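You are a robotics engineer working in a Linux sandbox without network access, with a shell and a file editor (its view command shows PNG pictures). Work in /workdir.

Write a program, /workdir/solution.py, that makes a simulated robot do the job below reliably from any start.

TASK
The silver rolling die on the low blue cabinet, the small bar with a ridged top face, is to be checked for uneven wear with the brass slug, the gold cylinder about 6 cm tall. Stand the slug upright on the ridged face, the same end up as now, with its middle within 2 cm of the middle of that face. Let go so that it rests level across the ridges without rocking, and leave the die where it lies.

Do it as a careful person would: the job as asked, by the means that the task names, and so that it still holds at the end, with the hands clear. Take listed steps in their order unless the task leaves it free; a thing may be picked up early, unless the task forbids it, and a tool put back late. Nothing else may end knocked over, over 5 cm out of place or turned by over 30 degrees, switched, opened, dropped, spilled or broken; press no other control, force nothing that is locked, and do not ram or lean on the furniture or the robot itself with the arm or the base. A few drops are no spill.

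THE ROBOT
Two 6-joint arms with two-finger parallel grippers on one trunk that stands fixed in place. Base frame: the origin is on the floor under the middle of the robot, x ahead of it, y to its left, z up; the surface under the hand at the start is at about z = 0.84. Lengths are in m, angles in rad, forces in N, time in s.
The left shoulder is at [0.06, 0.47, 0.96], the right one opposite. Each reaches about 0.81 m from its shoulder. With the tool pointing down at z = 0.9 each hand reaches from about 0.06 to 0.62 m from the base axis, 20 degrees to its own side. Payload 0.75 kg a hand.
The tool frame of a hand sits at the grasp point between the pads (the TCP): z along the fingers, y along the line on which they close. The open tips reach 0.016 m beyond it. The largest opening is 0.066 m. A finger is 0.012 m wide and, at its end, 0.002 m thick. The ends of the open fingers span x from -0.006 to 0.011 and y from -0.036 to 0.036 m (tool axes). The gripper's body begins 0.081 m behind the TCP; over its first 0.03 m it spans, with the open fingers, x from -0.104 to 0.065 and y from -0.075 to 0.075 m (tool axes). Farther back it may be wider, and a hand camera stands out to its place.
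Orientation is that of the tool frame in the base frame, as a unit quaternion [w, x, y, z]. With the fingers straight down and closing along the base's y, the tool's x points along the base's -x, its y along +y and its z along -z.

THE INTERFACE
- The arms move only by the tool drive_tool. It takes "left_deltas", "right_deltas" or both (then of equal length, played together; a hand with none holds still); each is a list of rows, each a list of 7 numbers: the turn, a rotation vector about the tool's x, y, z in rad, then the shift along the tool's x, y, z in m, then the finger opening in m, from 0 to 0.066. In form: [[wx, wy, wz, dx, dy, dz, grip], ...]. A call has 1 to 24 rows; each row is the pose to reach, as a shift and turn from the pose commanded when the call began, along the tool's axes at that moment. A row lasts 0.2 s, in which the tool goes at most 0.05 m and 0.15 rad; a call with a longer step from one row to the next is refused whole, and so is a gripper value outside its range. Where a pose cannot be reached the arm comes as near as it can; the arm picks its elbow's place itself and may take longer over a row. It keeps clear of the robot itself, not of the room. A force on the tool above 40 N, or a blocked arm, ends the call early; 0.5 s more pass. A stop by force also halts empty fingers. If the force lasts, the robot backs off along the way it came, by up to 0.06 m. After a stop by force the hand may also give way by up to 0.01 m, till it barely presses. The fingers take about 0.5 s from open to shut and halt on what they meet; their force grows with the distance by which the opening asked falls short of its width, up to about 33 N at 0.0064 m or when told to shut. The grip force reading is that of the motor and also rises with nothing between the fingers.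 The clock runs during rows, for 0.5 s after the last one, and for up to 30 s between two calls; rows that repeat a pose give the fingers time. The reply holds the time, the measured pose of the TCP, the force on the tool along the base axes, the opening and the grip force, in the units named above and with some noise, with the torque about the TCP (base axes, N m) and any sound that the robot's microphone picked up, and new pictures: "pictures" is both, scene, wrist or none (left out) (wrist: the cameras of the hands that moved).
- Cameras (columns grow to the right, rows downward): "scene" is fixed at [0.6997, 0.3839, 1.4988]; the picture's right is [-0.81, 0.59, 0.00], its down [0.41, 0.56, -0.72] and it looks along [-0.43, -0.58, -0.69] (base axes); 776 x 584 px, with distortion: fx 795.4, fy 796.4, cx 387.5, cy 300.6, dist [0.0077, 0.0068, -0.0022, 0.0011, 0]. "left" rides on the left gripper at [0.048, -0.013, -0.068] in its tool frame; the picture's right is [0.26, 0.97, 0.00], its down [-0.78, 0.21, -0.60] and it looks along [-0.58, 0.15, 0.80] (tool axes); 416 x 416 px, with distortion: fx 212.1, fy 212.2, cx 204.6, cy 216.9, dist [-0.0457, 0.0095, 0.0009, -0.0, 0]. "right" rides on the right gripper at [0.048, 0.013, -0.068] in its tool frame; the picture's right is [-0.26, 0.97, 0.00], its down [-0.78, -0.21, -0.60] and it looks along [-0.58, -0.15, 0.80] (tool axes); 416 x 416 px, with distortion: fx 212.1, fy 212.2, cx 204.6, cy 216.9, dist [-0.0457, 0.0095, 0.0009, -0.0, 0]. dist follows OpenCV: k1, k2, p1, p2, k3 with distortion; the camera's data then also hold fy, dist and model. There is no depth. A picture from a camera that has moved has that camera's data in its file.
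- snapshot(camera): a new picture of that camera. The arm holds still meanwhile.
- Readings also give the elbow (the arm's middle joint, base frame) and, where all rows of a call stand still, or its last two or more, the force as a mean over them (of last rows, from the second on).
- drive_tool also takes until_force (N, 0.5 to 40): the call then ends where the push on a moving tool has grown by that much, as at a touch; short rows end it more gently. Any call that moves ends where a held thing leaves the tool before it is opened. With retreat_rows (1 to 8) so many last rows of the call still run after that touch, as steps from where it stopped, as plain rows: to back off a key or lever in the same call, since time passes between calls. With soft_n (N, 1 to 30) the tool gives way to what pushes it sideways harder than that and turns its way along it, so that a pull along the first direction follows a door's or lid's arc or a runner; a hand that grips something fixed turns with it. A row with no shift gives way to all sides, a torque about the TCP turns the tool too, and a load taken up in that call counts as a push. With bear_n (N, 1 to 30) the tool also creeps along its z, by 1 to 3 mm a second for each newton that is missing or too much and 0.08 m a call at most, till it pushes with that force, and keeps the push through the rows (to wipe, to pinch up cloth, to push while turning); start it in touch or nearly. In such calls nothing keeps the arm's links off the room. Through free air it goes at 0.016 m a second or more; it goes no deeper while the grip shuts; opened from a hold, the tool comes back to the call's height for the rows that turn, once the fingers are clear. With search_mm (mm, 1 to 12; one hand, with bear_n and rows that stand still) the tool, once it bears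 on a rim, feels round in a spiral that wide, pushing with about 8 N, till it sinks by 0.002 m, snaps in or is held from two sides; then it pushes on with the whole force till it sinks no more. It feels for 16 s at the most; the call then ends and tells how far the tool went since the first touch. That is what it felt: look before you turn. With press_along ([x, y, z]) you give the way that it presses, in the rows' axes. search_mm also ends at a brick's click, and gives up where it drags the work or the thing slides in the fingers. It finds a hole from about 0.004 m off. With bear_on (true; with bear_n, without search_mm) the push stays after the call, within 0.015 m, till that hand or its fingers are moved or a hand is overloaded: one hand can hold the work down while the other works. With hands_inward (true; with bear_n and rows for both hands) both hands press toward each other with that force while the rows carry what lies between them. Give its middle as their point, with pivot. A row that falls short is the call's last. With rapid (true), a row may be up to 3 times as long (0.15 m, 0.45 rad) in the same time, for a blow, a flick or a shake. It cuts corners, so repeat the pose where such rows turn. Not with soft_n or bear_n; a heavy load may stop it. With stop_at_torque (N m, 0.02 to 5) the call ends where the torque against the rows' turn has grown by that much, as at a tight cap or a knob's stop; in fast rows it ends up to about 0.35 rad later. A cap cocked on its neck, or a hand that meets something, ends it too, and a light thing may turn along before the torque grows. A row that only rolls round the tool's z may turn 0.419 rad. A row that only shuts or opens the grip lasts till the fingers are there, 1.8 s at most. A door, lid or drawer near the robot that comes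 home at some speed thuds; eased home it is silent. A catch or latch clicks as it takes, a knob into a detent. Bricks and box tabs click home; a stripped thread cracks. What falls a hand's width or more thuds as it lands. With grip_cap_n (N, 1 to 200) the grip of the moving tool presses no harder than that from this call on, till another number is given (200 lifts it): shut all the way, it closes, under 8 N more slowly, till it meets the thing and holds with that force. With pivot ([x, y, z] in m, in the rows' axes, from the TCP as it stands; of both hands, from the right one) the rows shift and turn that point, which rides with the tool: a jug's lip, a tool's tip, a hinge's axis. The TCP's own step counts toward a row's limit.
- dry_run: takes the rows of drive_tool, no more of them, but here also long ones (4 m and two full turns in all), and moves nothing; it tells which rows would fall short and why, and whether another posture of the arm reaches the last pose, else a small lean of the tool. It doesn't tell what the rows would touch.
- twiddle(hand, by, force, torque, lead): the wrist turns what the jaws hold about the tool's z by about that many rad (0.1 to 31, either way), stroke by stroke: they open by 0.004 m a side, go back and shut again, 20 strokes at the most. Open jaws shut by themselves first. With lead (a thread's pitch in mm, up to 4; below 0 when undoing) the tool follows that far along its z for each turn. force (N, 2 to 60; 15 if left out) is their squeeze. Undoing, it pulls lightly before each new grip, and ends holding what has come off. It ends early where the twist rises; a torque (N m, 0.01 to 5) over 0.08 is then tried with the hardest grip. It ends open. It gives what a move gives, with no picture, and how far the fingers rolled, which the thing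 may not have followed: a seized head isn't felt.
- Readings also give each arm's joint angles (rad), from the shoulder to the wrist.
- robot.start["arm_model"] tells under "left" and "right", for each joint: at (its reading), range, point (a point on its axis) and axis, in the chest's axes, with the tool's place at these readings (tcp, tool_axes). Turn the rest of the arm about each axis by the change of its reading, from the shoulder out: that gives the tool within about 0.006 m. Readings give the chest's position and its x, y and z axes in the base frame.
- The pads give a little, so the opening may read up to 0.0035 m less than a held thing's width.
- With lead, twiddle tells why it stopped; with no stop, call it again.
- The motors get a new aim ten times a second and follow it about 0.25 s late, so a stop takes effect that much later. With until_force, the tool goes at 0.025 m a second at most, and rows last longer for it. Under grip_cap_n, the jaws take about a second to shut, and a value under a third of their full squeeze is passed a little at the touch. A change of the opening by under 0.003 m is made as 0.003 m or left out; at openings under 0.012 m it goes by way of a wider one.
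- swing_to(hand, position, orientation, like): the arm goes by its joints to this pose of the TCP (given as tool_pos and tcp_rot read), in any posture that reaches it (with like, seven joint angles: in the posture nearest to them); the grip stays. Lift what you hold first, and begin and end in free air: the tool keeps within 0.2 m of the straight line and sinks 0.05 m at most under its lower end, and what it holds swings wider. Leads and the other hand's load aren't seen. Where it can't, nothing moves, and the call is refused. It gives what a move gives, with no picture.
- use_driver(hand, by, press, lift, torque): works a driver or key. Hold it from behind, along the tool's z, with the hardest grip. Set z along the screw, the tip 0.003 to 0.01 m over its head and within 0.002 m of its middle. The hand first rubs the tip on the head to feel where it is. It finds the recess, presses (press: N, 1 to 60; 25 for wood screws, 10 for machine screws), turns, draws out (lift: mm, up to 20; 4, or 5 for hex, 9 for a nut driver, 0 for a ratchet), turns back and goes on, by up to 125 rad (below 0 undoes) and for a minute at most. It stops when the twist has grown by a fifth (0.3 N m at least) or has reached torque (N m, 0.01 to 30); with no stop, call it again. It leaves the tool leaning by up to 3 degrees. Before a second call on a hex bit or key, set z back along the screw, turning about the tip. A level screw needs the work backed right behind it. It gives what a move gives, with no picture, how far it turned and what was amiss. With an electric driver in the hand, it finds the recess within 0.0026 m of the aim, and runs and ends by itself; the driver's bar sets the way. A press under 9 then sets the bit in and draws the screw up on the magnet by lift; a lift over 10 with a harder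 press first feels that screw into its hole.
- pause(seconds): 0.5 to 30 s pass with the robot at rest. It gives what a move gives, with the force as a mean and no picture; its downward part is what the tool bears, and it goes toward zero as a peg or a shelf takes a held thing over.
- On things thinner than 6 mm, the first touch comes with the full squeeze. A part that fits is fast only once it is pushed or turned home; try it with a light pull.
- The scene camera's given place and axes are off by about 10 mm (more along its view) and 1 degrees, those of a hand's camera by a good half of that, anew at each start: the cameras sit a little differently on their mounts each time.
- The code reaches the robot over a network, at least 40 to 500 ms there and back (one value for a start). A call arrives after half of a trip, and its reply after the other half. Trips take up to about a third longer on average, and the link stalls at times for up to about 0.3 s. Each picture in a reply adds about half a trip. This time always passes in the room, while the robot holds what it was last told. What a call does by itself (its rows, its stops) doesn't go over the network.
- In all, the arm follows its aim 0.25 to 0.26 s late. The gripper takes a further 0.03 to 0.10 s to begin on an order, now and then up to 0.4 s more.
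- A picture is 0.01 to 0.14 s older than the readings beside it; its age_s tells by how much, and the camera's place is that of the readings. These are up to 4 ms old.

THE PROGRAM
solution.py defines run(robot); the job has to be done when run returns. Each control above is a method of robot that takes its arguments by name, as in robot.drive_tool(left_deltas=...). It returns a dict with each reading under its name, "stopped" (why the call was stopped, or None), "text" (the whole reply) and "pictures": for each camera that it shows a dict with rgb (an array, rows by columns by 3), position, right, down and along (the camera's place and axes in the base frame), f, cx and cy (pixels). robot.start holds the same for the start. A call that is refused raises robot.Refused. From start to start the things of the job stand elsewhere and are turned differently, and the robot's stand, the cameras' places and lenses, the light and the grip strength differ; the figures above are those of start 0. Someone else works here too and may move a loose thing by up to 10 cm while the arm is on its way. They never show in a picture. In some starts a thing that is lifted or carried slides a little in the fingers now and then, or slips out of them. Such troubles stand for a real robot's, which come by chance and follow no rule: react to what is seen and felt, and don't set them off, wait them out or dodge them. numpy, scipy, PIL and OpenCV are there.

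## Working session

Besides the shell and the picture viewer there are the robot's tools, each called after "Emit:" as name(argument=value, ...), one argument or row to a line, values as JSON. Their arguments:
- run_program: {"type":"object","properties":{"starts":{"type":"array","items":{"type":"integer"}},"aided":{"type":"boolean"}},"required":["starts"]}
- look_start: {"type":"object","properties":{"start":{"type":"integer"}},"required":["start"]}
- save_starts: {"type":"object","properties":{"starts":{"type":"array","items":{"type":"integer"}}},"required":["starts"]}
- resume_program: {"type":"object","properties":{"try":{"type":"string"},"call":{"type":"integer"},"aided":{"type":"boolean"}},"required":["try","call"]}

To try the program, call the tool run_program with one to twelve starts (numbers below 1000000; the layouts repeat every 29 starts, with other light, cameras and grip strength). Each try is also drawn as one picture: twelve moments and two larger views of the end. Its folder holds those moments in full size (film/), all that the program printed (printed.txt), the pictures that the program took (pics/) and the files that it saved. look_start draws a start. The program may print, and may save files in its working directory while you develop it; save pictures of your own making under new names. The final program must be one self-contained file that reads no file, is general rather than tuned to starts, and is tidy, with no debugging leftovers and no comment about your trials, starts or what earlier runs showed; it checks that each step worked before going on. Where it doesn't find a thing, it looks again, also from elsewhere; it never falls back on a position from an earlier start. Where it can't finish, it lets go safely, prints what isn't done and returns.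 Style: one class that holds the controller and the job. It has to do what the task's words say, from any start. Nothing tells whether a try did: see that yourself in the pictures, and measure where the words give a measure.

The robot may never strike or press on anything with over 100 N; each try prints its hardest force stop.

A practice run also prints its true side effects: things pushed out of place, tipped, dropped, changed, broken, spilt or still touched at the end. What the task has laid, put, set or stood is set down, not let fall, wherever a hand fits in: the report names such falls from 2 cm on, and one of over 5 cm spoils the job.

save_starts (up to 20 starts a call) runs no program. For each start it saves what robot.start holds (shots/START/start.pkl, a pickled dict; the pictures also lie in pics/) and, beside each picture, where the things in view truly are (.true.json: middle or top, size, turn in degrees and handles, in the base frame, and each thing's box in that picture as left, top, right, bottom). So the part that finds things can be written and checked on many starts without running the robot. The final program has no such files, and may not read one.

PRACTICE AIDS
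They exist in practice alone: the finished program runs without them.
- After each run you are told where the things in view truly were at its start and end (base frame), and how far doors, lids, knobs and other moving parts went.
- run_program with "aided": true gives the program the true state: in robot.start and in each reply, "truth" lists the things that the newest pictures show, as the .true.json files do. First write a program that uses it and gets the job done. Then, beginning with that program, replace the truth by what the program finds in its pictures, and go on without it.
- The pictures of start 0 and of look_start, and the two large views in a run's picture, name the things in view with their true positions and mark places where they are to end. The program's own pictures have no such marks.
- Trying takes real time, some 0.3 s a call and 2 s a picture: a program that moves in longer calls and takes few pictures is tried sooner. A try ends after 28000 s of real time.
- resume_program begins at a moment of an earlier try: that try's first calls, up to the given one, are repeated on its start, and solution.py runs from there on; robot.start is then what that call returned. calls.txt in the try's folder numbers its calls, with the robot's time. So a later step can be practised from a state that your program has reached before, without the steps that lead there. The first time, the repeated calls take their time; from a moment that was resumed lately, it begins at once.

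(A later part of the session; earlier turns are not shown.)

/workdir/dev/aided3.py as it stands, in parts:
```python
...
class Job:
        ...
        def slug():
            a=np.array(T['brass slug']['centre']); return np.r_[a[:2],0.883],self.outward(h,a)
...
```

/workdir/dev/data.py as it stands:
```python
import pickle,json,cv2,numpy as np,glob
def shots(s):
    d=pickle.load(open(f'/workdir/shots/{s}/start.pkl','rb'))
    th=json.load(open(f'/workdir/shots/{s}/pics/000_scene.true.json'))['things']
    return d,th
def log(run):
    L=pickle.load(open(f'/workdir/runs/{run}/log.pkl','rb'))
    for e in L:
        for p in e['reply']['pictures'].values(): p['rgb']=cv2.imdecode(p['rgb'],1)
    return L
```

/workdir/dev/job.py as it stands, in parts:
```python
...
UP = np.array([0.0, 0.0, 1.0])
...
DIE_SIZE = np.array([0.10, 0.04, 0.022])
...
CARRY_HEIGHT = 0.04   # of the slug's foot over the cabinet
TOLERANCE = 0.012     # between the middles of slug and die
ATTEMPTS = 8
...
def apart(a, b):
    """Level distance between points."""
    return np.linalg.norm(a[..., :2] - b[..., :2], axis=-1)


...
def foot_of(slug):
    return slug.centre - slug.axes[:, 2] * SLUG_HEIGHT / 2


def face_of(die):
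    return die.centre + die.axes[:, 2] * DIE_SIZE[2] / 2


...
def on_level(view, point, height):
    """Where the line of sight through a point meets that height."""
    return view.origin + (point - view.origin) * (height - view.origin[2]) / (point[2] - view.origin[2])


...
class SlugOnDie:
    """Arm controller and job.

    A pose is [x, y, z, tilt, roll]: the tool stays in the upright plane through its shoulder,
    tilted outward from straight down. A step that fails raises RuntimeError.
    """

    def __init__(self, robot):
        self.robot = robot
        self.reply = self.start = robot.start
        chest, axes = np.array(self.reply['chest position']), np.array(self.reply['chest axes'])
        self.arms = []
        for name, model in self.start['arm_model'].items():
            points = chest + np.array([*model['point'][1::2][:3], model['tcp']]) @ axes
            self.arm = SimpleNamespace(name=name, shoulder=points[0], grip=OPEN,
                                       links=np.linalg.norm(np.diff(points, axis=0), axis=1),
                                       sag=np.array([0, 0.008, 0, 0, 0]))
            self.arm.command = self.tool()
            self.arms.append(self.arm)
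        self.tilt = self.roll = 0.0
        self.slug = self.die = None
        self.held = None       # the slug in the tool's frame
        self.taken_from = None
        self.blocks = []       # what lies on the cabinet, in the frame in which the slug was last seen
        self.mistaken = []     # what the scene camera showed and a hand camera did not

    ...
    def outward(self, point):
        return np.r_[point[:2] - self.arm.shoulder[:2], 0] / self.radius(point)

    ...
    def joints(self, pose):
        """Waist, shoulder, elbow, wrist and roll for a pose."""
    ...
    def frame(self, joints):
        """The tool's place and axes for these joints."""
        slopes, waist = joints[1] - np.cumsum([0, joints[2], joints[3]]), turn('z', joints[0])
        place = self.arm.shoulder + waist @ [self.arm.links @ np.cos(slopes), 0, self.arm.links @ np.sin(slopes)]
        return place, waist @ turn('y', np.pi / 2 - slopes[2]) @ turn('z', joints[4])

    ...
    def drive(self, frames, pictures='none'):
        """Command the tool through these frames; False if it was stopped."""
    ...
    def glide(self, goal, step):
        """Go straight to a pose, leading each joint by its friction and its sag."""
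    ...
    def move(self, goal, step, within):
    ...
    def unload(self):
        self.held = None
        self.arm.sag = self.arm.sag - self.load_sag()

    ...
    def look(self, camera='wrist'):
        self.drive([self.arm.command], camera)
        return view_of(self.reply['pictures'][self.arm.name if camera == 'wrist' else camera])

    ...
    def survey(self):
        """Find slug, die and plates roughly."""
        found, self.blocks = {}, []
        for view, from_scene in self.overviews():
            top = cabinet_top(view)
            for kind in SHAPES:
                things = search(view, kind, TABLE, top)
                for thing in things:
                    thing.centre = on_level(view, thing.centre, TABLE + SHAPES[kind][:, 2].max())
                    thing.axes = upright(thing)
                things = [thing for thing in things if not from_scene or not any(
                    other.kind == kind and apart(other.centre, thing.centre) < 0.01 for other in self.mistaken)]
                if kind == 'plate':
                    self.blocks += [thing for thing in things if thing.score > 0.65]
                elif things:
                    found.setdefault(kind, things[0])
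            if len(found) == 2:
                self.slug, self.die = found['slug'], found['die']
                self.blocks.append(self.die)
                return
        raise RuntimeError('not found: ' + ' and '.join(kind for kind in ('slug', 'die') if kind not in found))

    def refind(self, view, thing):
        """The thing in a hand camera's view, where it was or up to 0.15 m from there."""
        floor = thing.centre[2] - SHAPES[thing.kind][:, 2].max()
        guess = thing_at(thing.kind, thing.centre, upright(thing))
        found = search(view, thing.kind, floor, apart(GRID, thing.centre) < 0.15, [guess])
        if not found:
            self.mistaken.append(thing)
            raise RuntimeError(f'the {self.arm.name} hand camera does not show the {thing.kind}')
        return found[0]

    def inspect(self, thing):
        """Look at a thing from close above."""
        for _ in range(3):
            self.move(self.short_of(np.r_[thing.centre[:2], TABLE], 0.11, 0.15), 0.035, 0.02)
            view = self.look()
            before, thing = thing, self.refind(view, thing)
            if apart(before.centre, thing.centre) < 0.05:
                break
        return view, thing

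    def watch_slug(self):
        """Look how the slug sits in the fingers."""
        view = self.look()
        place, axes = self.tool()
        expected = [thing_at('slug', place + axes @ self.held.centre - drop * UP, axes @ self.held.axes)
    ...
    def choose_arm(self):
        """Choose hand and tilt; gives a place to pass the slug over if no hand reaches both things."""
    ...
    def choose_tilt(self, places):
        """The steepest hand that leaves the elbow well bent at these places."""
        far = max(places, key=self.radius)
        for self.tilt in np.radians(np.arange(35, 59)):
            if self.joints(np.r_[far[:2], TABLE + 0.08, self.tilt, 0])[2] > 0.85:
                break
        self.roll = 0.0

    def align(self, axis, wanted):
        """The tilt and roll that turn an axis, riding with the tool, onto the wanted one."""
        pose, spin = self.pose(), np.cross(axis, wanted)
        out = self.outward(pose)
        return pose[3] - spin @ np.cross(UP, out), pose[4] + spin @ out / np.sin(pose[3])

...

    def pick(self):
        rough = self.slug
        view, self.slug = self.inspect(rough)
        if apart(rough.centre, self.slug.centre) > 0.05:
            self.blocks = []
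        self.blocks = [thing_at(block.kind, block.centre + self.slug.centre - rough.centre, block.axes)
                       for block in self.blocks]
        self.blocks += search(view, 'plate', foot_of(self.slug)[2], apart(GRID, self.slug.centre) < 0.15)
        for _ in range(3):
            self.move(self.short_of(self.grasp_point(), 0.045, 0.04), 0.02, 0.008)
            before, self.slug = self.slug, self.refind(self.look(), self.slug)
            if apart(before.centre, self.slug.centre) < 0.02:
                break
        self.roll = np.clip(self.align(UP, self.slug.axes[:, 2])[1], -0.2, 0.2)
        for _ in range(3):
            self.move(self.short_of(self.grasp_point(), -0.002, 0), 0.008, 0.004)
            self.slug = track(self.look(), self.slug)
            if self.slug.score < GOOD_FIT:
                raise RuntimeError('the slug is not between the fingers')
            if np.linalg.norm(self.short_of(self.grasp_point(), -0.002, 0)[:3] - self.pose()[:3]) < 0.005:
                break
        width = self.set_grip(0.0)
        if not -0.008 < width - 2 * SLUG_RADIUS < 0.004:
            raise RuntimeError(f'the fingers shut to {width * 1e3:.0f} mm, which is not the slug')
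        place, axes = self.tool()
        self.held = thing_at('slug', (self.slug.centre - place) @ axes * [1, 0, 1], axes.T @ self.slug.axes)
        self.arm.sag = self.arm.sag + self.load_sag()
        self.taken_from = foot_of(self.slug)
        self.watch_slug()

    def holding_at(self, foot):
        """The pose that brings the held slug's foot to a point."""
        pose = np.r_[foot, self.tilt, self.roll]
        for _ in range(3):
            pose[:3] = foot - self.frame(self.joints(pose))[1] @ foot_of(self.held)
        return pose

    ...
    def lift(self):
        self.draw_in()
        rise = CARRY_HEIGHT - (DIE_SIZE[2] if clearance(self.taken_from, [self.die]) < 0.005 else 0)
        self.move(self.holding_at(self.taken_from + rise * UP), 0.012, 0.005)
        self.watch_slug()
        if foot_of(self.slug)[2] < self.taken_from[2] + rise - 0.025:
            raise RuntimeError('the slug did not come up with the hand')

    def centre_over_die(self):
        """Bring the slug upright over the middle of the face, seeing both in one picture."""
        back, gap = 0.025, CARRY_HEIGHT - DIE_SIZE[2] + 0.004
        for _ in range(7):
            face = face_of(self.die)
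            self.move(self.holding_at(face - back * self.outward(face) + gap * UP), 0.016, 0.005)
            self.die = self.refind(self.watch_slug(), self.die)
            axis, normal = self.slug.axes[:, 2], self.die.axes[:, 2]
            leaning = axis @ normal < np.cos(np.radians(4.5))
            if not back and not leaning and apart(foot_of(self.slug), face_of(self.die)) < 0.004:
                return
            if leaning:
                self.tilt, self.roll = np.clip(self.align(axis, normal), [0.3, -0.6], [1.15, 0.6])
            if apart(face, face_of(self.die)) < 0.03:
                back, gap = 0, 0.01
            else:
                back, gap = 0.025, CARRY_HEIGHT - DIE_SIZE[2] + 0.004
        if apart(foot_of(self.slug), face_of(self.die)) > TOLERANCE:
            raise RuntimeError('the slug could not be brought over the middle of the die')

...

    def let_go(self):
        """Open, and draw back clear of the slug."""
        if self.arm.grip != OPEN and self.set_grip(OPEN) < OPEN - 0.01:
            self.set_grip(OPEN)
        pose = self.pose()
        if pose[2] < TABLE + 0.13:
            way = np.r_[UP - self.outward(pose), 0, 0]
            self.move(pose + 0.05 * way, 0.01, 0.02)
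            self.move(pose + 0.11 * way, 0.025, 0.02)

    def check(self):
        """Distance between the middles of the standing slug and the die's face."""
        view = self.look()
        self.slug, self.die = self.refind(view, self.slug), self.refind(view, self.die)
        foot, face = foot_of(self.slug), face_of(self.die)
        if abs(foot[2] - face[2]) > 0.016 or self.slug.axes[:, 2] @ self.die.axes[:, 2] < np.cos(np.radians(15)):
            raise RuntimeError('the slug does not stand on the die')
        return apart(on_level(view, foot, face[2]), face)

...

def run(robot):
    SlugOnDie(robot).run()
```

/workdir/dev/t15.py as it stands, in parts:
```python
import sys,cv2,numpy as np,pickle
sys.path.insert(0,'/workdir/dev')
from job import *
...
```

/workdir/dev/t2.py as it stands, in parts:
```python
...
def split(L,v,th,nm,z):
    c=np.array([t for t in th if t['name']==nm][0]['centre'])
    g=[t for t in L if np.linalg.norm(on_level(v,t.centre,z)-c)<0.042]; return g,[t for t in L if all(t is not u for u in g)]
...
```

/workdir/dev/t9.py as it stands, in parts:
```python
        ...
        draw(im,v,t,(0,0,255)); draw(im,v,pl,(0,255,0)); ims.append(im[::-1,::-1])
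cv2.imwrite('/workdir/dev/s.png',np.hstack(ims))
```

```bash
cd /workdir; python - <<'E'
s=open('dev/job.py').read()
def rep(a,b):
    global s
    assert s.count(a)==1,(s.count(a),a); s=s.replace(a,b)
rep('''        if not found:
            self.mistaken.append(thing)
            raise RuntimeError(f'the {self.arm.name} hand camera does not show the {thing.kind}')
        return found[0]
''','''        if not found:
            raise LookupError(f'the {self.arm.name} hand camera does not show the {thing.kind}')
        return found[0]
''')
rep('''            view = self.look()
            before, thing = thing, self.refind(view, thing)
            if apart(before.centre, thing.centre) < 0.05:
                break
        return view, thing
''','''            view = self.look()
            try:
                before, thing = thing, self.refind(view, thing)
            except LookupError:
                self.mistaken.append(thing)
                raise
            if apart(before.centre, thing.centre) < 0.05:
                break
        return view, thing
''')
rep('''    def pick(self):
        rough = self.slug
        view, self.slug = self.inspect(rough)
''','''    def pick(self, destination):
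        rough = self.slug
        view, self.slug = self.inspect(rough)
        self.choose_tilt([self.slug.centre, destination])
''')
a=s.index('    def centre_over_die'); b=s.index('    def let_go')
s=s[:a]+'''    def carry(self, foot):
        """Take the slug's foot to a point, rising first."""
        pose, goal = self.pose(), self.holding_at(foot)
        if pose[2] < goal[2] - 0.02:
            self.move(np.r_[pose[:2], goal[2], pose[3:]], 0.012, 0.005)
        self.move(goal, 0.016, 0.005)

    def centre_over_die(self):
        """Bring the slug upright over the middle of the face, seeing both in one picture."""
        back = 0.025
        for _ in range(9):
            face, gap = face_of(self.die), CARRY_HEIGHT - DIE_SIZE[2] if back else 0.01
            if self.joints(self.holding_at(face))[2] < 0.55:
                raise RuntimeError(f'the die lies beyond the reach of the {self.arm.name} arm')
            self.carry(face - back * self.outward(face) + gap * UP)
            try:
                self.die = self.refind(self.watch_slug(), self.die)
            except LookupError:
                if back > 0.1:
                    raise
                back = 0.12
                continue
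            axis, normal = self.slug.axes[:, 2], self.die.axes[:, 2]
            leaning = axis @ normal < np.cos(np.radians(4.5))
            if not back and not leaning and apart(foot_of(self.slug), face_of(self.die)) < 0.004:
                return
            if leaning:
                self.tilt, self.roll = np.clip(self.align(axis, normal), [0.3, -0.6], [1.15, 0.6])
            back = 0 if back < 0.1 and apart(face, face_of(self.die)) < 0.03 else 0.025
        if apart(foot_of(self.slug), face_of(self.die)) > TOLERANCE:
            raise RuntimeError('the slug could not be brought over the middle of the die')

    def set_down(self, spot):
        """Lower the slug till the hand stops following."""
        self.move(self.holding_at(spot + 0.006 * UP), 0.006, 0.004)
        sag, goal = self.arm.sag, self.holding_at(spot - 0.01 * UP)
        for _ in range(5):
            self.glide(goal, 0.003)
            self.arm.sag = sag
            if self.pose()[2] - goal[2] > 0.006:
                break
            goal[2] -= 0.007

'''+s[b:]
rep('''        """Open, and draw back clear of the slug."""
''','''        """Ease the arm so that it does not jolt, open, and draw back clear of the slug."""
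        if self.held:
            self.unload()
            self.drive([self.frame(self.joints(self.pose()) + self.arm.sag)])
''')
a=s.index('    def check'); b=s.index('def run(robot)')
s=s[:a]+'''    def check(self, view):
        """Make sure that the slug stands on the middle of the die; gives its distance from there."""
        self.slug, self.die = self.refind(view, self.slug), self.refind(view, self.die)
        foot, face = foot_of(self.slug), face_of(self.die)
        if abs(foot[2] - face[2]) > 0.016 or self.slug.axes[:, 2] @ self.die.axes[:, 2] < np.cos(np.radians(15)):
            raise RuntimeError('the slug does not stand on the die')
        offset = apart(on_level(view, foot, face[2]), face)
        if offset > TOLERANCE:
            raise RuntimeError(f'the slug stands {offset * 1e3:.0f} mm off the middle')
        return offset

    def put_on_table(self, spot):
        self.carry(spot + CARRY_HEIGHT * UP)
        self.set_down(spot)
        self.let_go()

    def attempt(self):
        """One go at the job; False if it only passed the slug over to the other arm's side."""
        self.survey()
        spot = self.choose_arm()
        if spot is not None:
            self.pick(spot)
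            self.lift()
            self.put_on_table(np.r_[spot[:2], self.taken_from[2]])
            return False
        self.die = self.inspect(self.die)[1]
        self.pick(self.die.centre)
        self.lift()
        self.centre_over_die()
        self.set_down(face_of(self.die))
        self.check(self.watch_slug())
        self.let_go()
        offset = self.check(self.look())
        print(f'Done: the slug stands on the die, {offset * 1e3:.0f} mm from the middle of its face.')
        return True

    def recover(self):
        """Put back what is held, or else set it down where it is, and get the hand clear."""
        for step in (lambda: self.held and self.put_on_table(self.taken_from),
                     lambda: self.held and self.set_down(np.r_[foot_of(self.slug)[:2], self.taken_from[2]]),
                     self.let_go):
            try:
                step()
            except self.troubles as trouble:
                print(f'While letting go: {trouble}.')

    def run(self):
        for _ in range(ATTEMPTS):
            try:
                if self.attempt():
                    return
            except self.troubles as trouble:
                print(f'Starting over: {trouble}.')
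                self.recover()
        print('Not done: the slug does not stand on the middle of the die.')


'''+s[b:]
rep("""        self.robot = robot
""","""        self.robot = robot
        self.troubles = RuntimeError, LookupError, robot.Refused
""")
rep("A step that fails raises RuntimeError.","A step that fails raises RuntimeError, or LookupError\n    where a thing is not seen.")
rep("raise RuntimeError('not found: '","raise LookupError('not found: '")
open('dev/job.py','w').write(s)
E
cat dev/job.py dev/logwrap.py > solution.py; python -c "import solution"
```

```text
(no output)
```

Emit:
run_program(
  starts=[115,105,104,116,117,118,120,121,122,123,124,125],
)

```text
start 115: the program ran to its end; ended at 41 s after 28 calls; force stops 0; side effects: none; picture: runs/013_start115/film.png
truly, at the start (base frame, m): brass slug middle [0.356, 0.039, 0.87], turned -131.0 degrees; rolling die middle [0.419, -0.086, 0.851], turned -128.0 degrees; steel plate middle [0.33, -0.225, 0.847], turned -86.0 degrees; steel plate middle [0.491, -0.223, 0.847], turned -84.0 degrees; M10 screw blank middle [0.385, -0.427, 0.868], turned -90.0 degrees; M10 screw blank middle [0.46, -0.427, 0.868], turned -90.0 degrees
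truly, at the end (base frame, m): brass slug middle [0.426, -0.082, 0.892], turned -144.0 degrees; rolling die middle [0.419, -0.086, 0.851], turned -128.0 degrees; steel plate middle [0.33, -0.225, 0.847], turned -86.0 degrees; steel plate middle [0.491, -0.223, 0.847], turned -84.0 degrees; M10 screw blank middle [0.385, -0.427, 0.868], turned -90.0 degrees; M10 screw blank middle [0.46, -0.427, 0.868], turned -90.0 degrees; parts bin middle [0.46, -0.455, 0.877], turned -90.0 degrees; M10 screw blank middle [0.385, -0.483, 0.868], turned -90.0 degrees; roller cabinet dies drawer middle [0.468, -0.303, 0.69], slid to 0.0 (shut 0.0, open 0.36)
truly, parts that move: roller cabinet dies drawer slides from 0 (shut) to 360 (open) mm: 0 at the start, 0 to 0 on the way, 0 at the end; roller cabinet keys drawer slides from 0 (shut) to 360 (open) mm: 0 at the start, 0 to 0 on the way, 0 at the end
Done: the slug stands on the die, 10 mm from the middle of its face.

start 105: the program ran to its end; ended at 43 s after 28 calls; force stops 0; side effects: none; picture: runs/013_start105/film.png
truly, at the start (base frame, m): brass slug middle [0.587, -0.086, 0.87], turned 78.0 degrees; rolling die middle [0.352, -0.067, 0.851], turned -175.0 degrees; steel plate middle [0.352, -0.225, 0.847], turned -86.0 degrees; steel plate middle [0.513, -0.223, 0.847], turned -84.0 degrees; M10 screw blank middle [0.385, -0.427, 0.868], turned -90.0 degrees; M10 screw blank middle [0.46, -0.427, 0.868], turned -90.0 degrees; parts bin middle [0.46, -0.455, 0.877], turned -90.0 degrees; M10 screw blank middle [0.385, -0.483, 0.868], turned -90.0 degrees; M10 screw blank middle [0.535, -0.427, 0.868], turned -90.0 degrees; M10 screw blank middle [0.46, -0.483, 0.868], turned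 -90.0 degrees; M10 screw blank middle [0.535, -0.483, 0.868], turned -90.0 degrees; roller cabinet dies drawer middle [0.468, -0.303, 0.69], slid to 0.0 (shut 0.0, open 0.36)
truly, at the end (base frame, m): brass slug middle [0.352, -0.065, 0.892], turned 97.0 degrees; rolling die middle [0.352, -0.067, 0.851], turned -175.0 degrees; steel plate middle [0.352, -0.225, 0.847], turned -86.0 degrees; steel plate middle [0.513, -0.223, 0.847], turned -84.0 degrees; M10 screw blank middle [0.385, -0.427, 0.868], turned -90.0 degrees; M10 screw blank middle [0.46, -0.427, 0.868], turned -90.0 degrees; M10 screw blank middle [0.385, -0.483, 0.868], turned -90.0 degrees; parts bin middle [0.46, -0.455, 0.877], turned -90.0 degrees; roller cabinet dies drawer middle [0.468, -0.303, 0.69], slid to 0.0 (shut 0.0, open 0.36); M10 screw blank middle [0.535, -0.427, 0.868], turned -90.0 degrees; M10 screw blank middle [0.46, -0.483, 0.868], turned -90.0 degrees; M10 screw blank middle [0.535, -0.483, 0.868], turned -90.0 degrees
truly, parts that move: roller cabinet dies drawer slides from 0 (shut) to 360 (open) mm: 0 at the start, 0 to 0 on the way, 0 at the end; roller cabinet keys drawer slides from 0 (shut) to 360 (open) mm: 0 at the start, 0 to 0 on the way, 0 at the end
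Done: the slug stands on the die, 4 mm from the middle of its face.

start 104: the program ran to its end; ended at 43 s after 27 calls; force stops 0; side effects: none; picture: runs/013_start104/film.png
truly, at the start (base frame, m): brass slug middle [0.387, -0.076, 0.87], turned -158.0 degrees; rolling die middle [0.391, 0.027, 0.851], turned -105.0 degrees; steel plate middle [0.363, -0.269, 0.847], turned -86.0 degrees; M10 screw blank middle [0.335, -0.427, 0.868], turned -90.0 degrees; steel plate middle [0.524, -0.267, 0.847], turned -84.0 degrees; M10 screw blank middle [0.41, -0.427, 0.868], turned -90.0 degrees; parts bin middle [0.41, -0.455, 0.877], turned -90.0 degrees; M10 screw blank middle [0.335, -0.483, 0.868], turned -90.0 degrees; M10 screw blank middle [0.41, -0.483, 0.868], turned -90.0 degrees; roller cabinet dies drawer middle [0.418, -0.303, 0.69], slid to 0.0 (shut 0.0, open 0.36)
truly, at the end (base frame, m): brass slug middle [0.392, 0.026, 0.892], turned -151.0 degrees; rolling die middle [0.391, 0.027, 0.851], turned -105.0 degrees; steel plate middle [0.363, -0.269, 0.847], turned -86.0 degrees; steel plate middle [0.524, -0.267, 0.847], turned -84.0 degrees; M10 screw blank middle [0.335, -0.427, 0.868], turned -90.0 degrees; M10 screw blank middle [0.41, -0.427, 0.868], turned -90.0 degrees; parts bin middle [0.41, -0.455, 0.877], turned -90.0 degrees; M10 screw blank middle [0.335, -0.483, 0.868], turned -90.0 degrees; M10 screw blank middle [0.41, -0.483, 0.868], turned -90.0 degrees
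truly, parts that move: roller cabinet dies drawer slides from 0 (shut) to 360 (open) mm: 0 at the start, 0 to 0 on the way, 0 at the end; roller cabinet keys drawer slides from 0 (shut) to 360 (open) mm: 0 at the start, 0 to 0 on the way, 0 at the end
Done: the slug stands on the die, 4 mm from the middle of its face.

start 116: the program ran to its end; ended at 117 s after 69 calls; force stops 0; side effects: none; picture: runs/013_start116/film.png
truly, at the start (base frame, m): brass slug middle [0.58, 0.033, 0.87], turned 121.0 degrees; rolling die middle [0.406, -0.091, 0.851], turned -80.0 degrees; steel plate middle [0.326, -0.175, 0.847], turned -86.0 degrees; steel plate middle [0.487, -0.173, 0.847], turned -84.0 degrees; M10 screw blank middle [0.385, -0.377, 0.868], turned -90.0 degrees; M10 screw blank middle [0.385, -0.433, 0.868], turned -90.0 degrees; parts bin middle [0.46, -0.405, 0.877], turned -90.0 degrees; M10 screw blank middle [0.46, -0.433, 0.868], turned -90.0 degrees; M10 screw blank middle [0.535, -0.433, 0.868], turned -90.0 degrees; roller cabinet dies drawer middle [0.468, -0.252, 0.69], slid to 0.0 (shut 0.0, open 0.36)
truly, at the end (base frame, m): brass slug middle [0.409, -0.091, 0.892], turned 103.0 degrees; rolling die middle [0.406, -0.091, 0.851], turned -80.0 degrees; steel plate middle [0.326, -0.175, 0.847], turned -86.0 degrees; M10 screw blank middle [0.385, -0.433, 0.868], turned -90.0 degrees; steel plate middle [0.487, -0.173, 0.847], turned -84.0 degrees; M10 screw blank middle [0.385, -0.377, 0.868], turned -90.0 degrees; M10 screw blank middle [0.46, -0.433, 0.868], turned -90.0 degrees; parts bin middle [0.46, -0.405, 0.877], turned -90.0 degrees; M10 screw blank middle [0.46, -0.377, 0.868], turned -90.0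 degrees; M10 screw blank middle [0.535, -0.433, 0.868], turned -90.0 degrees; M10 screw blank middle [0.535, -0.377, 0.868], turned -90.0 degrees; roller cabinet dies drawer middle [0.468, -0.252, 0.69], slid to 0.0 (shut 0.0, open 0.36)
truly, parts that move: roller cabinet dies drawer slides from 0 (shut) to 360 (open) mm: 0 at the start, 0 to 0 on the way, 0 at the end; roller cabinet keys drawer slides from 0 (shut) to 360 (open) mm: 0 at the start, 0 to 0 on the way, 0 at the end
Starting over: the slug stands 13 mm off the middle. / Done: the slug stands on the die, 4 mm from the middle of its face.

start 117: the program ran to its end; ended at 57 s after 28 calls; force stops 0; side effects: none; picture: runs/013_start117/film.png
truly, at the start (base frame, m): brass slug middle [0.608, -0.041, 0.87], turned 145.0 degrees; rolling die middle [0.354, -0.061, 0.851], turned -68.0 degrees; steel plate middle [0.326, -0.225, 0.847], turned -86.0 degrees; steel plate middle [0.487, -0.223, 0.847], turned -84.0 degrees; M10 screw blank middle [0.385, -0.427, 0.868], turned -90.0 degrees; M10 screw blank middle [0.46, -0.427, 0.868], turned -90.0 degrees; parts bin middle [0.46, -0.455, 0.877], turned -90.0 degrees; M10 screw blank middle [0.385, -0.483, 0.868], turned -90.0 degrees; M10 screw blank middle [0.46, -0.483, 0.868], turned -90.0 degrees; roller cabinet dies drawer middle [0.468, -0.303, 0.69], slid to 0.0 (shut 0.0, open 0.36)
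truly, at the end (base frame, m): brass slug middle [0.353, -0.06, 0.892], turned 159.0 degrees; rolling die middle [0.354, -0.061, 0.851], turned -68.0 degrees; steel plate middle [0.326, -0.225, 0.847], turned -86.0 degrees; steel plate middle [0.487, -0.223, 0.847], turned -84.0 degrees; M10 screw blank middle [0.385, -0.427, 0.868], turned -90.0 degrees; parts bin middle [0.46, -0.455, 0.877], turned -90.0 degrees; roller cabinet dies drawer middle [0.468, -0.303, 0.69], slid to 0.0 (shut 0.0, open 0.36)
truly, parts that move: roller cabinet dies drawer slides from 0 (shut) to 360 (open) mm: 0 at the start, 0 to 0 on the way, 0 at the end; roller cabinet keys drawer slides from 0 (shut) to 360 (open) mm: 0 at the start, 0 to 0 on the way, 0 at the end
Done: the slug stands on the die, 4 mm from the middle of its face.

start 118: the program ran to its end; ended at 46 s after 27 calls; force stops 0; side effects: none; picture: runs/013_start118/film.png
truly, at the start (base frame, m): brass slug middle [0.544, -0.181, 0.87], turned -136.0 degrees; rolling die middle [0.51, -0.089, 0.851], turned -39.0 degrees; M10 screw blank middle [0.385, -0.427, 0.868], turned -90.0 degrees; steel plate middle [0.471, -0.225, 0.847], turned -86.0 degrees; M10 screw blank middle [0.46, -0.427, 0.868], turned -90.0 degrees; M10 screw blank middle [0.385, -0.483, 0.868], turned -90.0 degrees; parts bin middle [0.46, -0.455, 0.877], turned -90.0 degrees; M10 screw blank middle [0.46, -0.483, 0.868], turned -90.0 degrees; M10 screw blank middle [0.535, -0.427, 0.868], turned -90.0 degrees; M10 screw blank middle [0.535, -0.483, 0.868], turned -90.0 degrees
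truly, at the end (base frame, m): brass slug middle [0.509, -0.086, 0.892], turned -127.0 degrees; rolling die middle [0.51, -0.089, 0.851], turned -39.0 degrees; steel plate middle [0.471, -0.225, 0.847], turned -86.0 degrees; steel plate middle [0.632, -0.223, 0.847], turned -84.0 degrees; M10 screw blank middle [0.46, -0.427, 0.868], turned -90.0 degrees; M10 screw blank middle [0.385, -0.427, 0.868], turned -90.0 degrees; M10 screw blank middle [0.535, -0.427, 0.868], turned -90.0 degrees; parts bin middle [0.46, -0.455, 0.877], turned -90.0 degrees; roller cabinet dies drawer middle [0.468, -0.303, 0.69], slid to 0.0 (shut 0.0, open 0.36); M10 screw blank middle [0.46, -0.483, 0.868], turned -90.0 degrees; M10 screw blank middle [0.385, -0.483, 0.868], turned -90.0 degrees; M10 screw blank middle [0.535, -0.483, 0.868], turned -90.0 degrees
truly, parts that move: roller cabinet dies drawer slides from 0 (shut) to 360 (open) mm: 0 at the start, 0 to 0 on the way, 0 at the end; roller cabinet keys drawer slides from 0 (shut) to 360 (open) mm: 0 at the start, 0 to 0 on the way, 0 at the end
Done: the slug stands on the die, 4 mm from the middle of its face.

start 120: the program ran to its end; ended at 190 s after 82 calls; force stops 0; side effects: none; picture: runs/013_start120/film.png
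truly, at the start (base frame, m): brass slug middle [0.644, 0.06, 0.87], turned -7.0 degrees; rolling die middle [0.537, -0.034, 0.851], turned 60.0 degrees; steel plate middle [0.505, -0.225, 0.847], turned -86.0 degrees; M10 screw blank middle [0.335, -0.427, 0.868], turned -90.0 degrees; parts bin middle [0.41, -0.455, 0.877], turned -90.0 degrees; M10 screw blank middle [0.335, -0.483, 0.868], turned -90.0 degrees; M10 screw blank middle [0.41, -0.483, 0.868], turned -90.0 degrees
truly, at the end (base frame, m): brass slug middle [0.461, 0.026, 0.855], turned -113.0 degrees; rolling die middle [0.537, -0.034, 0.851], turned 60.0 degrees; steel plate middle [0.505, -0.225, 0.847], turned -86.0 degrees; steel plate middle [0.666, -0.223, 0.847], turned -84.0 degrees; roller cabinet dies drawer middle [0.418, -0.303, 0.69], slid to 0.0 (shut 0.0, open 0.36); M10 screw blank middle [0.335, -0.427, 0.868], turned -90.0 degrees; parts bin middle [0.41, -0.455, 0.877], turned -90.0 degrees
truly, parts that move: roller cabinet dies drawer slides from 0 (shut) to 360 (open) mm: 0 at the start, 0 to 0 on the way, 0 at the end
Starting over: the right hand camera does not show the slug. / Starting over: the right hand camera does not show the slug. / Starting over: the right hand camera does not show the slug. / Starting over: the right hand camera does not show the slug. / Starting over: the right hand camera does not show the slug. / Starting over: the right hand camera does not show the slug. / Starting over: the right hand camera does not show the slug. / Not done: the slug does not stand on the middle of the die.

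start 121: the program ran to its end; ended at 48 s after 27 calls; force stops 0; side effects: none; picture: runs/013_start121/film.png
truly, at the start (base frame, m): brass slug middle [0.695, -0.132, 0.87], turned -125.0 degrees; rolling die middle [0.474, -0.034, 0.851], turned -175.0 degrees; steel plate middle [0.508, -0.225, 0.847], turned -86.0 degrees; M10 screw blank middle [0.385, -0.427, 0.868], turned -90.0 degrees; M10 screw blank middle [0.46, -0.427, 0.868], turned -90.0 degrees; parts bin middle [0.46, -0.455, 0.877], turned -90.0 degrees; M10 screw blank middle [0.385, -0.483, 0.868], turned -90.0 degrees; M10 screw blank middle [0.46, -0.483, 0.868], turned -90.0 degrees; steel plate middle [0.669, -0.223, 0.847], turned -84.0 degrees; roller cabinet dies drawer middle [0.468, -0.303, 0.69], slid to 0.0 (shut 0.0, open 0.36)
truly, at the end (base frame, m): brass slug middle [0.472, -0.035, 0.892], turned -104.0 degrees; rolling die middle [0.474, -0.034, 0.851], turned -175.0 degrees; steel plate middle [0.508, -0.225, 0.847], turned -86.0 degrees; steel plate middle [0.669, -0.223, 0.847], turned -84.0 degrees; M10 screw blank middle [0.385, -0.427, 0.868], turned -90.0 degrees; parts bin middle [0.46, -0.455, 0.877], turned -90.0 degrees
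truly, parts that move: roller cabinet dies drawer slides from 0 (shut) to 360 (open) mm: 0 at the start, 0 to 0 on the way, 0 at the end
Done: the slug stands on the die, 2 mm from the middle of its face.

start 122: the program ran to its end; ended at 41 s after 26 calls; force stops 0; side effects: none; picture: runs/013_start122/film.png
truly, at the start (base frame, m): brass slug middle [0.558, -0.09, 0.87], turned -111.0 degrees; rolling die middle [0.312, -0.082, 0.851], turned 121.0 degrees; steel plate middle [0.324, -0.225, 0.847], turned -86.0 degrees; steel plate middle [0.485, -0.223, 0.847], turned -84.0 degrees; M10 screw blank middle [0.335, -0.427, 0.868], turned -90.0 degrees; M10 screw blank middle [0.41, -0.427, 0.868], turned -90.0 degrees; parts bin middle [0.41, -0.455, 0.877], turned -90.0 degrees; M10 screw blank middle [0.335, -0.483, 0.868], turned -90.0 degrees; M10 screw blank middle [0.41, -0.483, 0.868], turned -90.0 degrees; M10 screw blank middle [0.485, -0.483, 0.868], turned -90.0 degrees
truly, at the end (base frame, m): brass slug middle [0.313, -0.079, 0.892], turned -92.0 degrees; rolling die middle [0.312, -0.082, 0.851], turned 121.0 degrees; steel plate middle [0.324, -0.225, 0.847], turned -86.0 degrees; steel plate middle [0.485, -0.223, 0.847], turned -84.0 degrees; M10 screw blank middle [0.335, -0.427, 0.868], turned -90.0 degrees; parts bin middle [0.41, -0.455, 0.877], turned -90.0 degrees
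Done: the slug stands on the die, 5 mm from the middle of its face.

start 123: the program ran to its end; ended at 45 s after 25 calls; force stops 0; side effects: none; picture: runs/013_start123/film.png
truly, at the start (base frame, m): brass slug middle [0.555, -0.162, 0.87], turned 158.0 degrees; rolling die middle [0.495, -0.03, 0.851], turned 58.0 degrees; steel plate middle [0.478, -0.275, 0.847], turned -86.0 degrees; M10 screw blank middle [0.335, -0.477, 0.868], turned -90.0 degrees; M10 screw blank middle [0.41, -0.477, 0.868], turned -90.0 degrees; parts bin middle [0.41, -0.505, 0.877], turned -90.0 degrees; M10 screw blank middle [0.335, -0.533, 0.868], turned -90.0 degrees; steel plate middle [0.639, -0.273, 0.847], turned -84.0 degrees; M10 screw blank middle [0.41, -0.533, 0.868], turned -90.0 degrees
truly, at the end (base frame, m): brass slug middle [0.496, -0.027, 0.892], turned 171.0 degrees; rolling die middle [0.495, -0.03, 0.851], turned 58.0 degrees; steel plate middle [0.478, -0.275, 0.847], turned -86.0 degrees; steel plate middle [0.639, -0.273, 0.847], turned -84.0 degrees; roller cabinet dies drawer middle [0.418, -0.352, 0.69], slid to 0.0 (shut 0.0, open 0.36); M10 screw blank middle [0.41, -0.477, 0.868], turned -90.0 degrees; M10 screw blank middle [0.335, -0.477, 0.868], turned -90.0 degrees; parts bin middle [0.41, -0.505, 0.877], turned -90.0 degrees
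truly, parts that move: roller cabinet dies drawer slides from 0 (shut) to 360 (open) mm: 0 at the start, 0 to 0 on the way, 0 at the end; roller cabinet keys drawer slides from 0 (shut) to 360 (open) mm: 0 at the start, 0 to 0 on the way, 0 at the end
Done: the slug stands on the die, 6 mm from the middle of its face.

start 124: the program ran to its end; ended at 43 s after 28 calls; force stops 0; side effects: none; picture: runs/013_start124/film.png
truly, at the start (base frame, m): brass slug middle [0.419, 0.074, 0.87], turned 174.0 degrees; rolling die middle [0.359, -0.05, 0.851], turned 75.0 degrees; steel plate middle [0.352, -0.175, 0.847], turned -86.0 degrees; steel plate middle [0.513, -0.173, 0.847], turned -84.0 degrees; M10 screw blank middle [0.385, -0.433, 0.868], turned -90.0 degrees; parts bin middle [0.46, -0.405, 0.877], turned -90.0 degrees; M10 screw blank middle [0.46, -0.433, 0.868], turned -90.0 degrees; M10 screw blank middle [0.535, -0.377, 0.868], turned -90.0 degrees
truly, at the end (base frame, m): brass slug middle [0.359, -0.053, 0.892], turned 162.0 degrees; rolling die middle [0.359, -0.05, 0.851], turned 75.0 degrees; M10 screw blank middle [0.385, -0.433, 0.868], turned -90.0 degrees; M10 screw blank middle [0.385, -0.377, 0.868], turned -90.0 degrees; steel plate middle [0.352, -0.175, 0.847], turned -86.0 degrees; M10 screw blank middle [0.46, -0.433, 0.868], turned -90.0 degrees; parts bin middle [0.46, -0.405, 0.877], turned -90.0 degrees; M10 screw blank middle [0.46, -0.377, 0.868], turned -90.0 degrees; M10 screw blank middle [0.535, -0.433, 0.868], turned -90.0 degrees; M10 screw blank middle [0.535, -0.377, 0.868], turned -90.0 degrees; steel plate middle [0.513, -0.173, 0.847], turned -84.0 degrees
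truly, parts that move: roller cabinet dies drawer slides from 0 (shut) to 360 (open) mm: 0 at the start, 0 to 0 on the way, 0 at the end; roller cabinet keys drawer slides from 0 (shut) to 360 (open) mm: 0 at the start, 0 to 0 on the way, 0 at the end
Done: the slug stands on the die, 5 mm from the middle of its face.

start 125: the program ran to its end; ended at 49 s after 28 calls; force stops 0; side effects: none; picture: runs/013_start125/film.png
truly, at the start (base frame, m): brass slug middle [0.494, -0.007, 0.87], turned -9.0 degrees; rolling die middle [0.469, -0.194, 0.851], turned 63.0 degrees; M10 screw blank middle [0.385, -0.427, 0.868], turned -90.0 degrees; steel plate middle [0.413, -0.317, 0.847], turned -86.0 degrees; M10 screw blank middle [0.46, -0.427, 0.868], turned -90.0 degrees; parts bin middle [0.46, -0.455, 0.877], turned -90.0 degrees; M10 screw blank middle [0.385, -0.483, 0.868], turned -90.0 degrees; M10 screw blank middle [0.46, -0.483, 0.868], turned -90.0 degrees; M10 screw blank middle [0.535, -0.427, 0.868], turned -90.0 degrees; M10 screw blank middle [0.535, -0.483, 0.868], turned -90.0 degrees; steel plate middle [0.574, -0.315, 0.847], turned -84.0 degrees; roller cabinet dies drawer middle [0.468, -0.303, 0.69], slid to 0.0 (shut 0.0, open 0.36)
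truly, at the end (base frame, m): brass slug middle [0.471, -0.19, 0.892], turned -21.0 degrees; rolling die middle [0.469, -0.194, 0.851], turned 63.0 degrees; steel plate middle [0.413, -0.317, 0.847], turned -86.0 degrees; steel plate middle [0.574, -0.315, 0.847], turned -84.0 degrees; parts bin middle [0.46, -0.455, 0.877], turned -90.0 degrees; M10 screw blank middle [0.385, -0.483, 0.868], turned -90.0 degrees; M10 screw blank middle [0.46, -0.483, 0.868], turned -90.0 degrees; M10 screw blank middle [0.535, -0.483, 0.868], turned -90.0 degrees; roller cabinet dies drawer middle [0.468, -0.303, 0.69], slid to 0.0 (shut 0.0, open 0.36)
truly, parts that move: roller cabinet dies drawer slides from 0 (shut) to 360 (open) mm: 0 at the start, 0 to 0 on the way, 0 at the end; roller cabinet keys drawer slides from 0 (shut) to 360 (open) mm: 0 at the start, 0 to 0 on the way, 0 at the end
Done: the slug stands on the die, 7 mm from the middle of its face.
```

```bash
cd /workdir; head -62 runs/013_start120/out.txt | cut -c1-170; ls runs/013_start120 runs/013_start120/film
```

```text
#0 0.0  
     saw slug [653  52 870] lean [0. 0.] yaw 73 score 0.97 
     saw die [550 -41 851] lean [0. 0.] yaw 60 score 0.98 
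#1 4.2 choose_arm.park.move r w66.0 F11 err [-2  2 -1] r0.250 t0/0
#2 8.2 pick.inspect.move l w66.0 F12 err [ 0  1 -1] r0.616 t58/0
#3 9.3 pick.inspect l w66.0 F13 
     saw slug [634  44 856] lean [-2.9 -2.8] yaw 42 score 0.96 
#4 11.8 pick.move l w66.0 F21 err [-1 -3  0] r0.670 t57/0
#5 12.9 pick l w66.0 F17 
     saw slug [629  42 862] lean [-3.  -2.5] yaw 62 score 0.99 
#6 15.4 pick.move l w66.0 F27 err [-1  0 -3] r0.715 t57/5
#7 16.4 pick l w66.0 F26 
#8 18.5 pick.set_grip l w28.9 F27
#9 19.5 pick.watch_slug l w28.9 F24 
     saw slug [626  41 863] lean [-5.  -2.1] yaw 28 score 0.80 [10.5 -2.9  2.6]
#10 22.8 lift.draw_in l w28.9 F30 err [ -5 -13  10] r0.662 t57/5
#11 23.8 lift.draw_in.watch_slug l w28.9 F29 
     saw slug [581  59 875] lean [-16.4  10.6] yaw 43 score 0.63 [ 8.6 -1.8  3.8]
#12 25.5 lift.move l w28.9 F13 err [  4  10 -11] r0.666 t57/5
#13 26.7 lift.move l w28.9 F12 err [ 1  2 -1] r0.666 t57/5
#14 27.8 lift.watch_slug l w28.9 F12 
     saw slug [581  62 900] lean [-24.5  18.6] yaw 119 score 0.90 [12.3 -1.7  2.7]
#15 30.7 put_on_table.carry.move l w28.9 F23 err [ 0 -2  7] r0.604 t57/5
#16 31.7 put_on_table.carry.move l w28.9 F3 err [ 1  1 -3] r0.604 t57/5
#17 33.8 put_on_table.set_down.move l w28.9 F6 err [0 0 3] r0.604 t57/5
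#18 36.0 put_on_table.set_down l w28.9 F18 err [ 1 -4 19] r0.604 t57/5
#19 37.0 put_on_table.let_go l w28.9 F8
#20 38.9 put_on_table.let_go.set_grip l w66.0 F2
#21 41.3 put_on_table.let_go.move l w66.0 F16 err [ 1 -1  0] r0.559 t60/5
#22 42.9 put_on_table.let_go.move l w66.0 F17 err [1 1 4] r0.499 t60/5
#23 46.9 survey.overviews.park.move l w66.0 F15 err [ 2  2 -3] r0.250 t0/0
#24 48.0 survey.overviews l w66.0 F14 
     saw slug [494  18 870] lean [0. 0.] yaw 13 score 0.98 
     saw die [550 -41 851] lean [0. 0.] yaw 60 score 0.98 
#25 52.3 inspect.move r w66.0 F15 err [ 1 -1  0] r0.541 t36/0
#26 53.3 inspect r w66.0 F15 
     saw die [534 -39 857] lean [-1.8 -1.4] yaw 58 score 0.96 
#27 55.1 pick.inspect.move r w66.0 F16 err [2 0 0] r0.543 t36/0
#28 56.1 pick.inspect r w66.0 F16 
Starting over: the right hand camera does not show the slug.
#29 60.1 survey.overviews.park.move r w66.0 F9 err [1 0 1] r0.250 t0/0
#30 61.1 survey.overviews r w66.0 F8 
#31 65.3 survey.overviews.move l w66.0 F15 err [-2  2  2] r0.361 t20/0
#32 66.4 survey.overviews l w66.0 F14 
     saw slug [452  54 870] lean [ 0. -0.] yaw -60 score 0.98 
     saw die [550 -41 851] lean [0. 0.] yaw 60 score 0.98 
#33 70.9 choose_arm.park.move l w66.0 F14 err [ 2 -1  0] r0.250 t0/0
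#34 74.2 inspect.move r w66.0 F15 err [ 1 -1  2] r0.541 t36/0
#35 75.4 inspect r w66.0 F14 
     saw die [534 -38 856] lean [-1.5 -1.8] yaw 57 score 0.96 
#36 77.4 pick.inspect.move r w66.0 F17 err [ 0  1 -1] r0.544 t36/0
#37 78.5 pick.inspect r w66.0 F12 
Starting over: the right hand camera does not show the slug.
#38 82.8 survey.overviews.park.move r w66.0 F13 err [-2 -1  1] r0.250 t0/0
#39 83.8 survey.overviews r w66.0 F12 
#40 88.1 survey.overviews.move l w66.0 F16 err [ 2 -1  0] r0.361 t20/0
#41 89.1 survey.overviews l w66.0 F15 
     saw slug [451  53 870] lean [ 0. -0.] yaw -96 score 0.98 
     saw die [550 -41 851] lean [0. 0.] yaw 60 score 0.98 
#42 93.5 choose_arm.park.move l w66.0 F15 err [-2  0  0] r0.250 t0/0
#43 96.8 inspect.move r w66.0 F15 err [ 1  2 -2] r0.541 t36/0
#44 97.8 inspect r w66.0 F15 
runs/013_start120:
calls.txt
film
film.png
log.pkl
out.txt
pics
printed.txt
solution.py

runs/013_start120/film:
00_0s.png
01_23s.png
02_36s.png
03_48s.png
04_61s.png
05_83s.png
06_89s.png
07_107s.png
08_129s.png
09_151s.png
10_172s.png
11_190s.png
```

View /workdir/runs/013_start120/film.png

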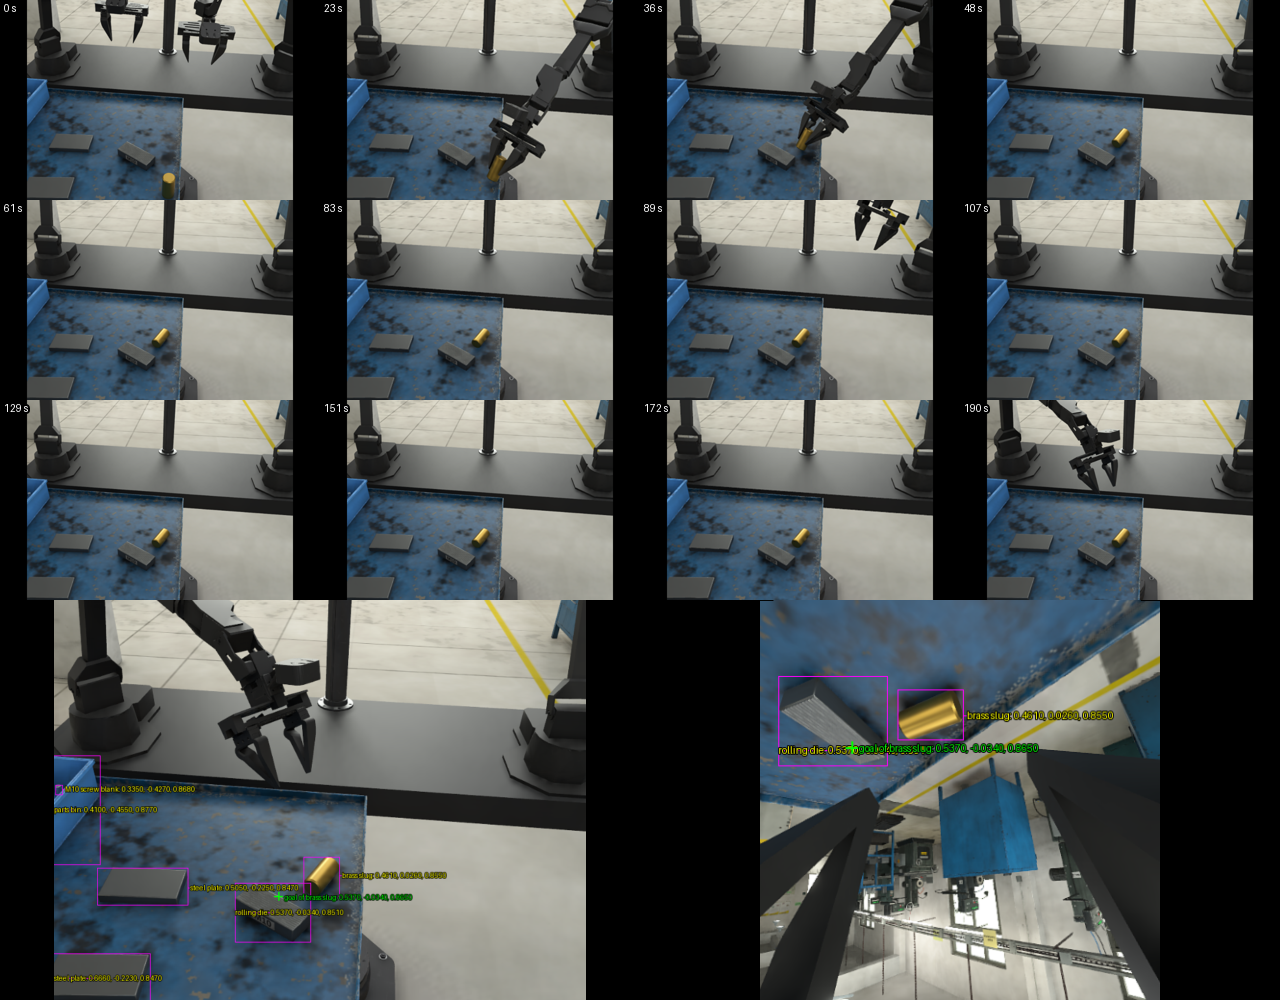

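```bash
cd /workdir; cat > dev/pic.py <<'E'
import sys,cv2,numpy as np
sys.path.insert(0,'/workdir/dev')
from data import *
ims=[]; cache={}
for a in sys.argv[1:]:
    run,ns=a.split(':'); L=log(run)
    for n in ns.split(','):
        e=L[int(n)]
        for c,p in e['reply']['pictures'].items():
            if int(n)==0 and c!='scene': continue
            im=p['rgb'][::-1,::-1,::-1].copy() if c!='scene' else cv2.resize(p['rgb'][:,96:680,::-1],(416,416))
            cv2.putText(im,run[9:]+':'+n,(5,20),0,0.6,(0,0,255),2); ims.append(im)
while len(ims)%4: ims.append(ims[0]*0)
cv2.imwrite('/workdir/dev/s.png',np.vstack([np.hstack(ims[i:i+4]) for i in range(0,len(ims),4)]))
E
python dev/pic.py 013_start120:3,9,11,14; grep -B12 "Starting" runs/013_start116/out.txt | cut -c1-150; tail -16 runs/013_start115/out.txt | cut -c1-150
```

```text
     saw slug [ 419 -112  893] lean [-3.9 -0.6] yaw -132 score 0.88 [13.6  1.7  0.7]
     saw die [ 420 -106  844] lean [-0.7  0.2] yaw 90 score 0.52 
#30 49.1 centre_over_die.carry.move l w22.0 F28 err [1 1 1] r0.686 t52/4
#31 50.0 centre_over_die.watch_slug l w22.0 F27 
     saw slug [ 419 -105  897] lean [-4.  -0.9] yaw -126 score 0.89 [13.4  1.4  0.8]
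     saw die [ 419 -107  843] lean [-0.8  0.1] yaw 91 score 0.54 
#32 51.7 set_down.move l w22.0 F22 err [ 0 -1  0] r0.687 t52/4
#33 53.6 set_down l w22.0 F11 err [ 0 -4 17] r0.687 t52/4
#34 54.5 watch_slug l w22.0 F12 
     saw slug [ 417 -111  890] lean [-4.4 -1.9] yaw -172 score 0.89 [14.3  1.7 -0.1]
     saw slug [ 417 -111  890] lean [-3.7 -2.4] yaw -162 score 0.89 
     saw die [ 418 -104  845] lean [-0.7  0.1] yaw 90 score 0.48 
Starting over: the slug stands 13 mm off the middle.
     saw slug [414 -84 905] lean [-0.8  0.1] yaw -140 score 0.99 [11.9 -2.2  7.3]
     saw die [418 -84 855] lean [-0.8  0.3] yaw 53 score 0.78 
#21 31.2 set_down.move r w29.1 F15 err [ 0  1 -1] r0.532 t35/-4
#22 33.1 set_down r w29.1 F13 err [ 5  2 12] r0.532 t35/-4
#23 33.8 watch_slug r w29.1 F12 
     saw slug [422 -80 898] lean [-1.   0.9] yaw -70 score 0.97 [12.  -2.1  7.1]
     saw slug [422 -80 898] lean [-1.  1.] yaw -2 score 0.97 
     saw die [416 -84 856] lean [-0. -0.] yaw 53 score 0.73 
#24 35.1 let_go r w29.1 F3
#25 36.7 let_go.set_grip r w65.9 F5
#26 38.9 let_go.move r w65.9 F16 err [1 0 2] r0.488 t37/-4
#27 40.3 let_go.move r w65.9 F14 err [1 1 1] r0.428 t37/-4
#28 41.1  r w65.9 F15 
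     saw slug [435 -78 892] lean [1.5 3.8] yaw -103 score 1.00 
     saw die [424 -87 853] lean [-1.4 -0.5] yaw 52 score 0.92 
Done: the slug stands on the die, 10 mm from the middle of its face.
```

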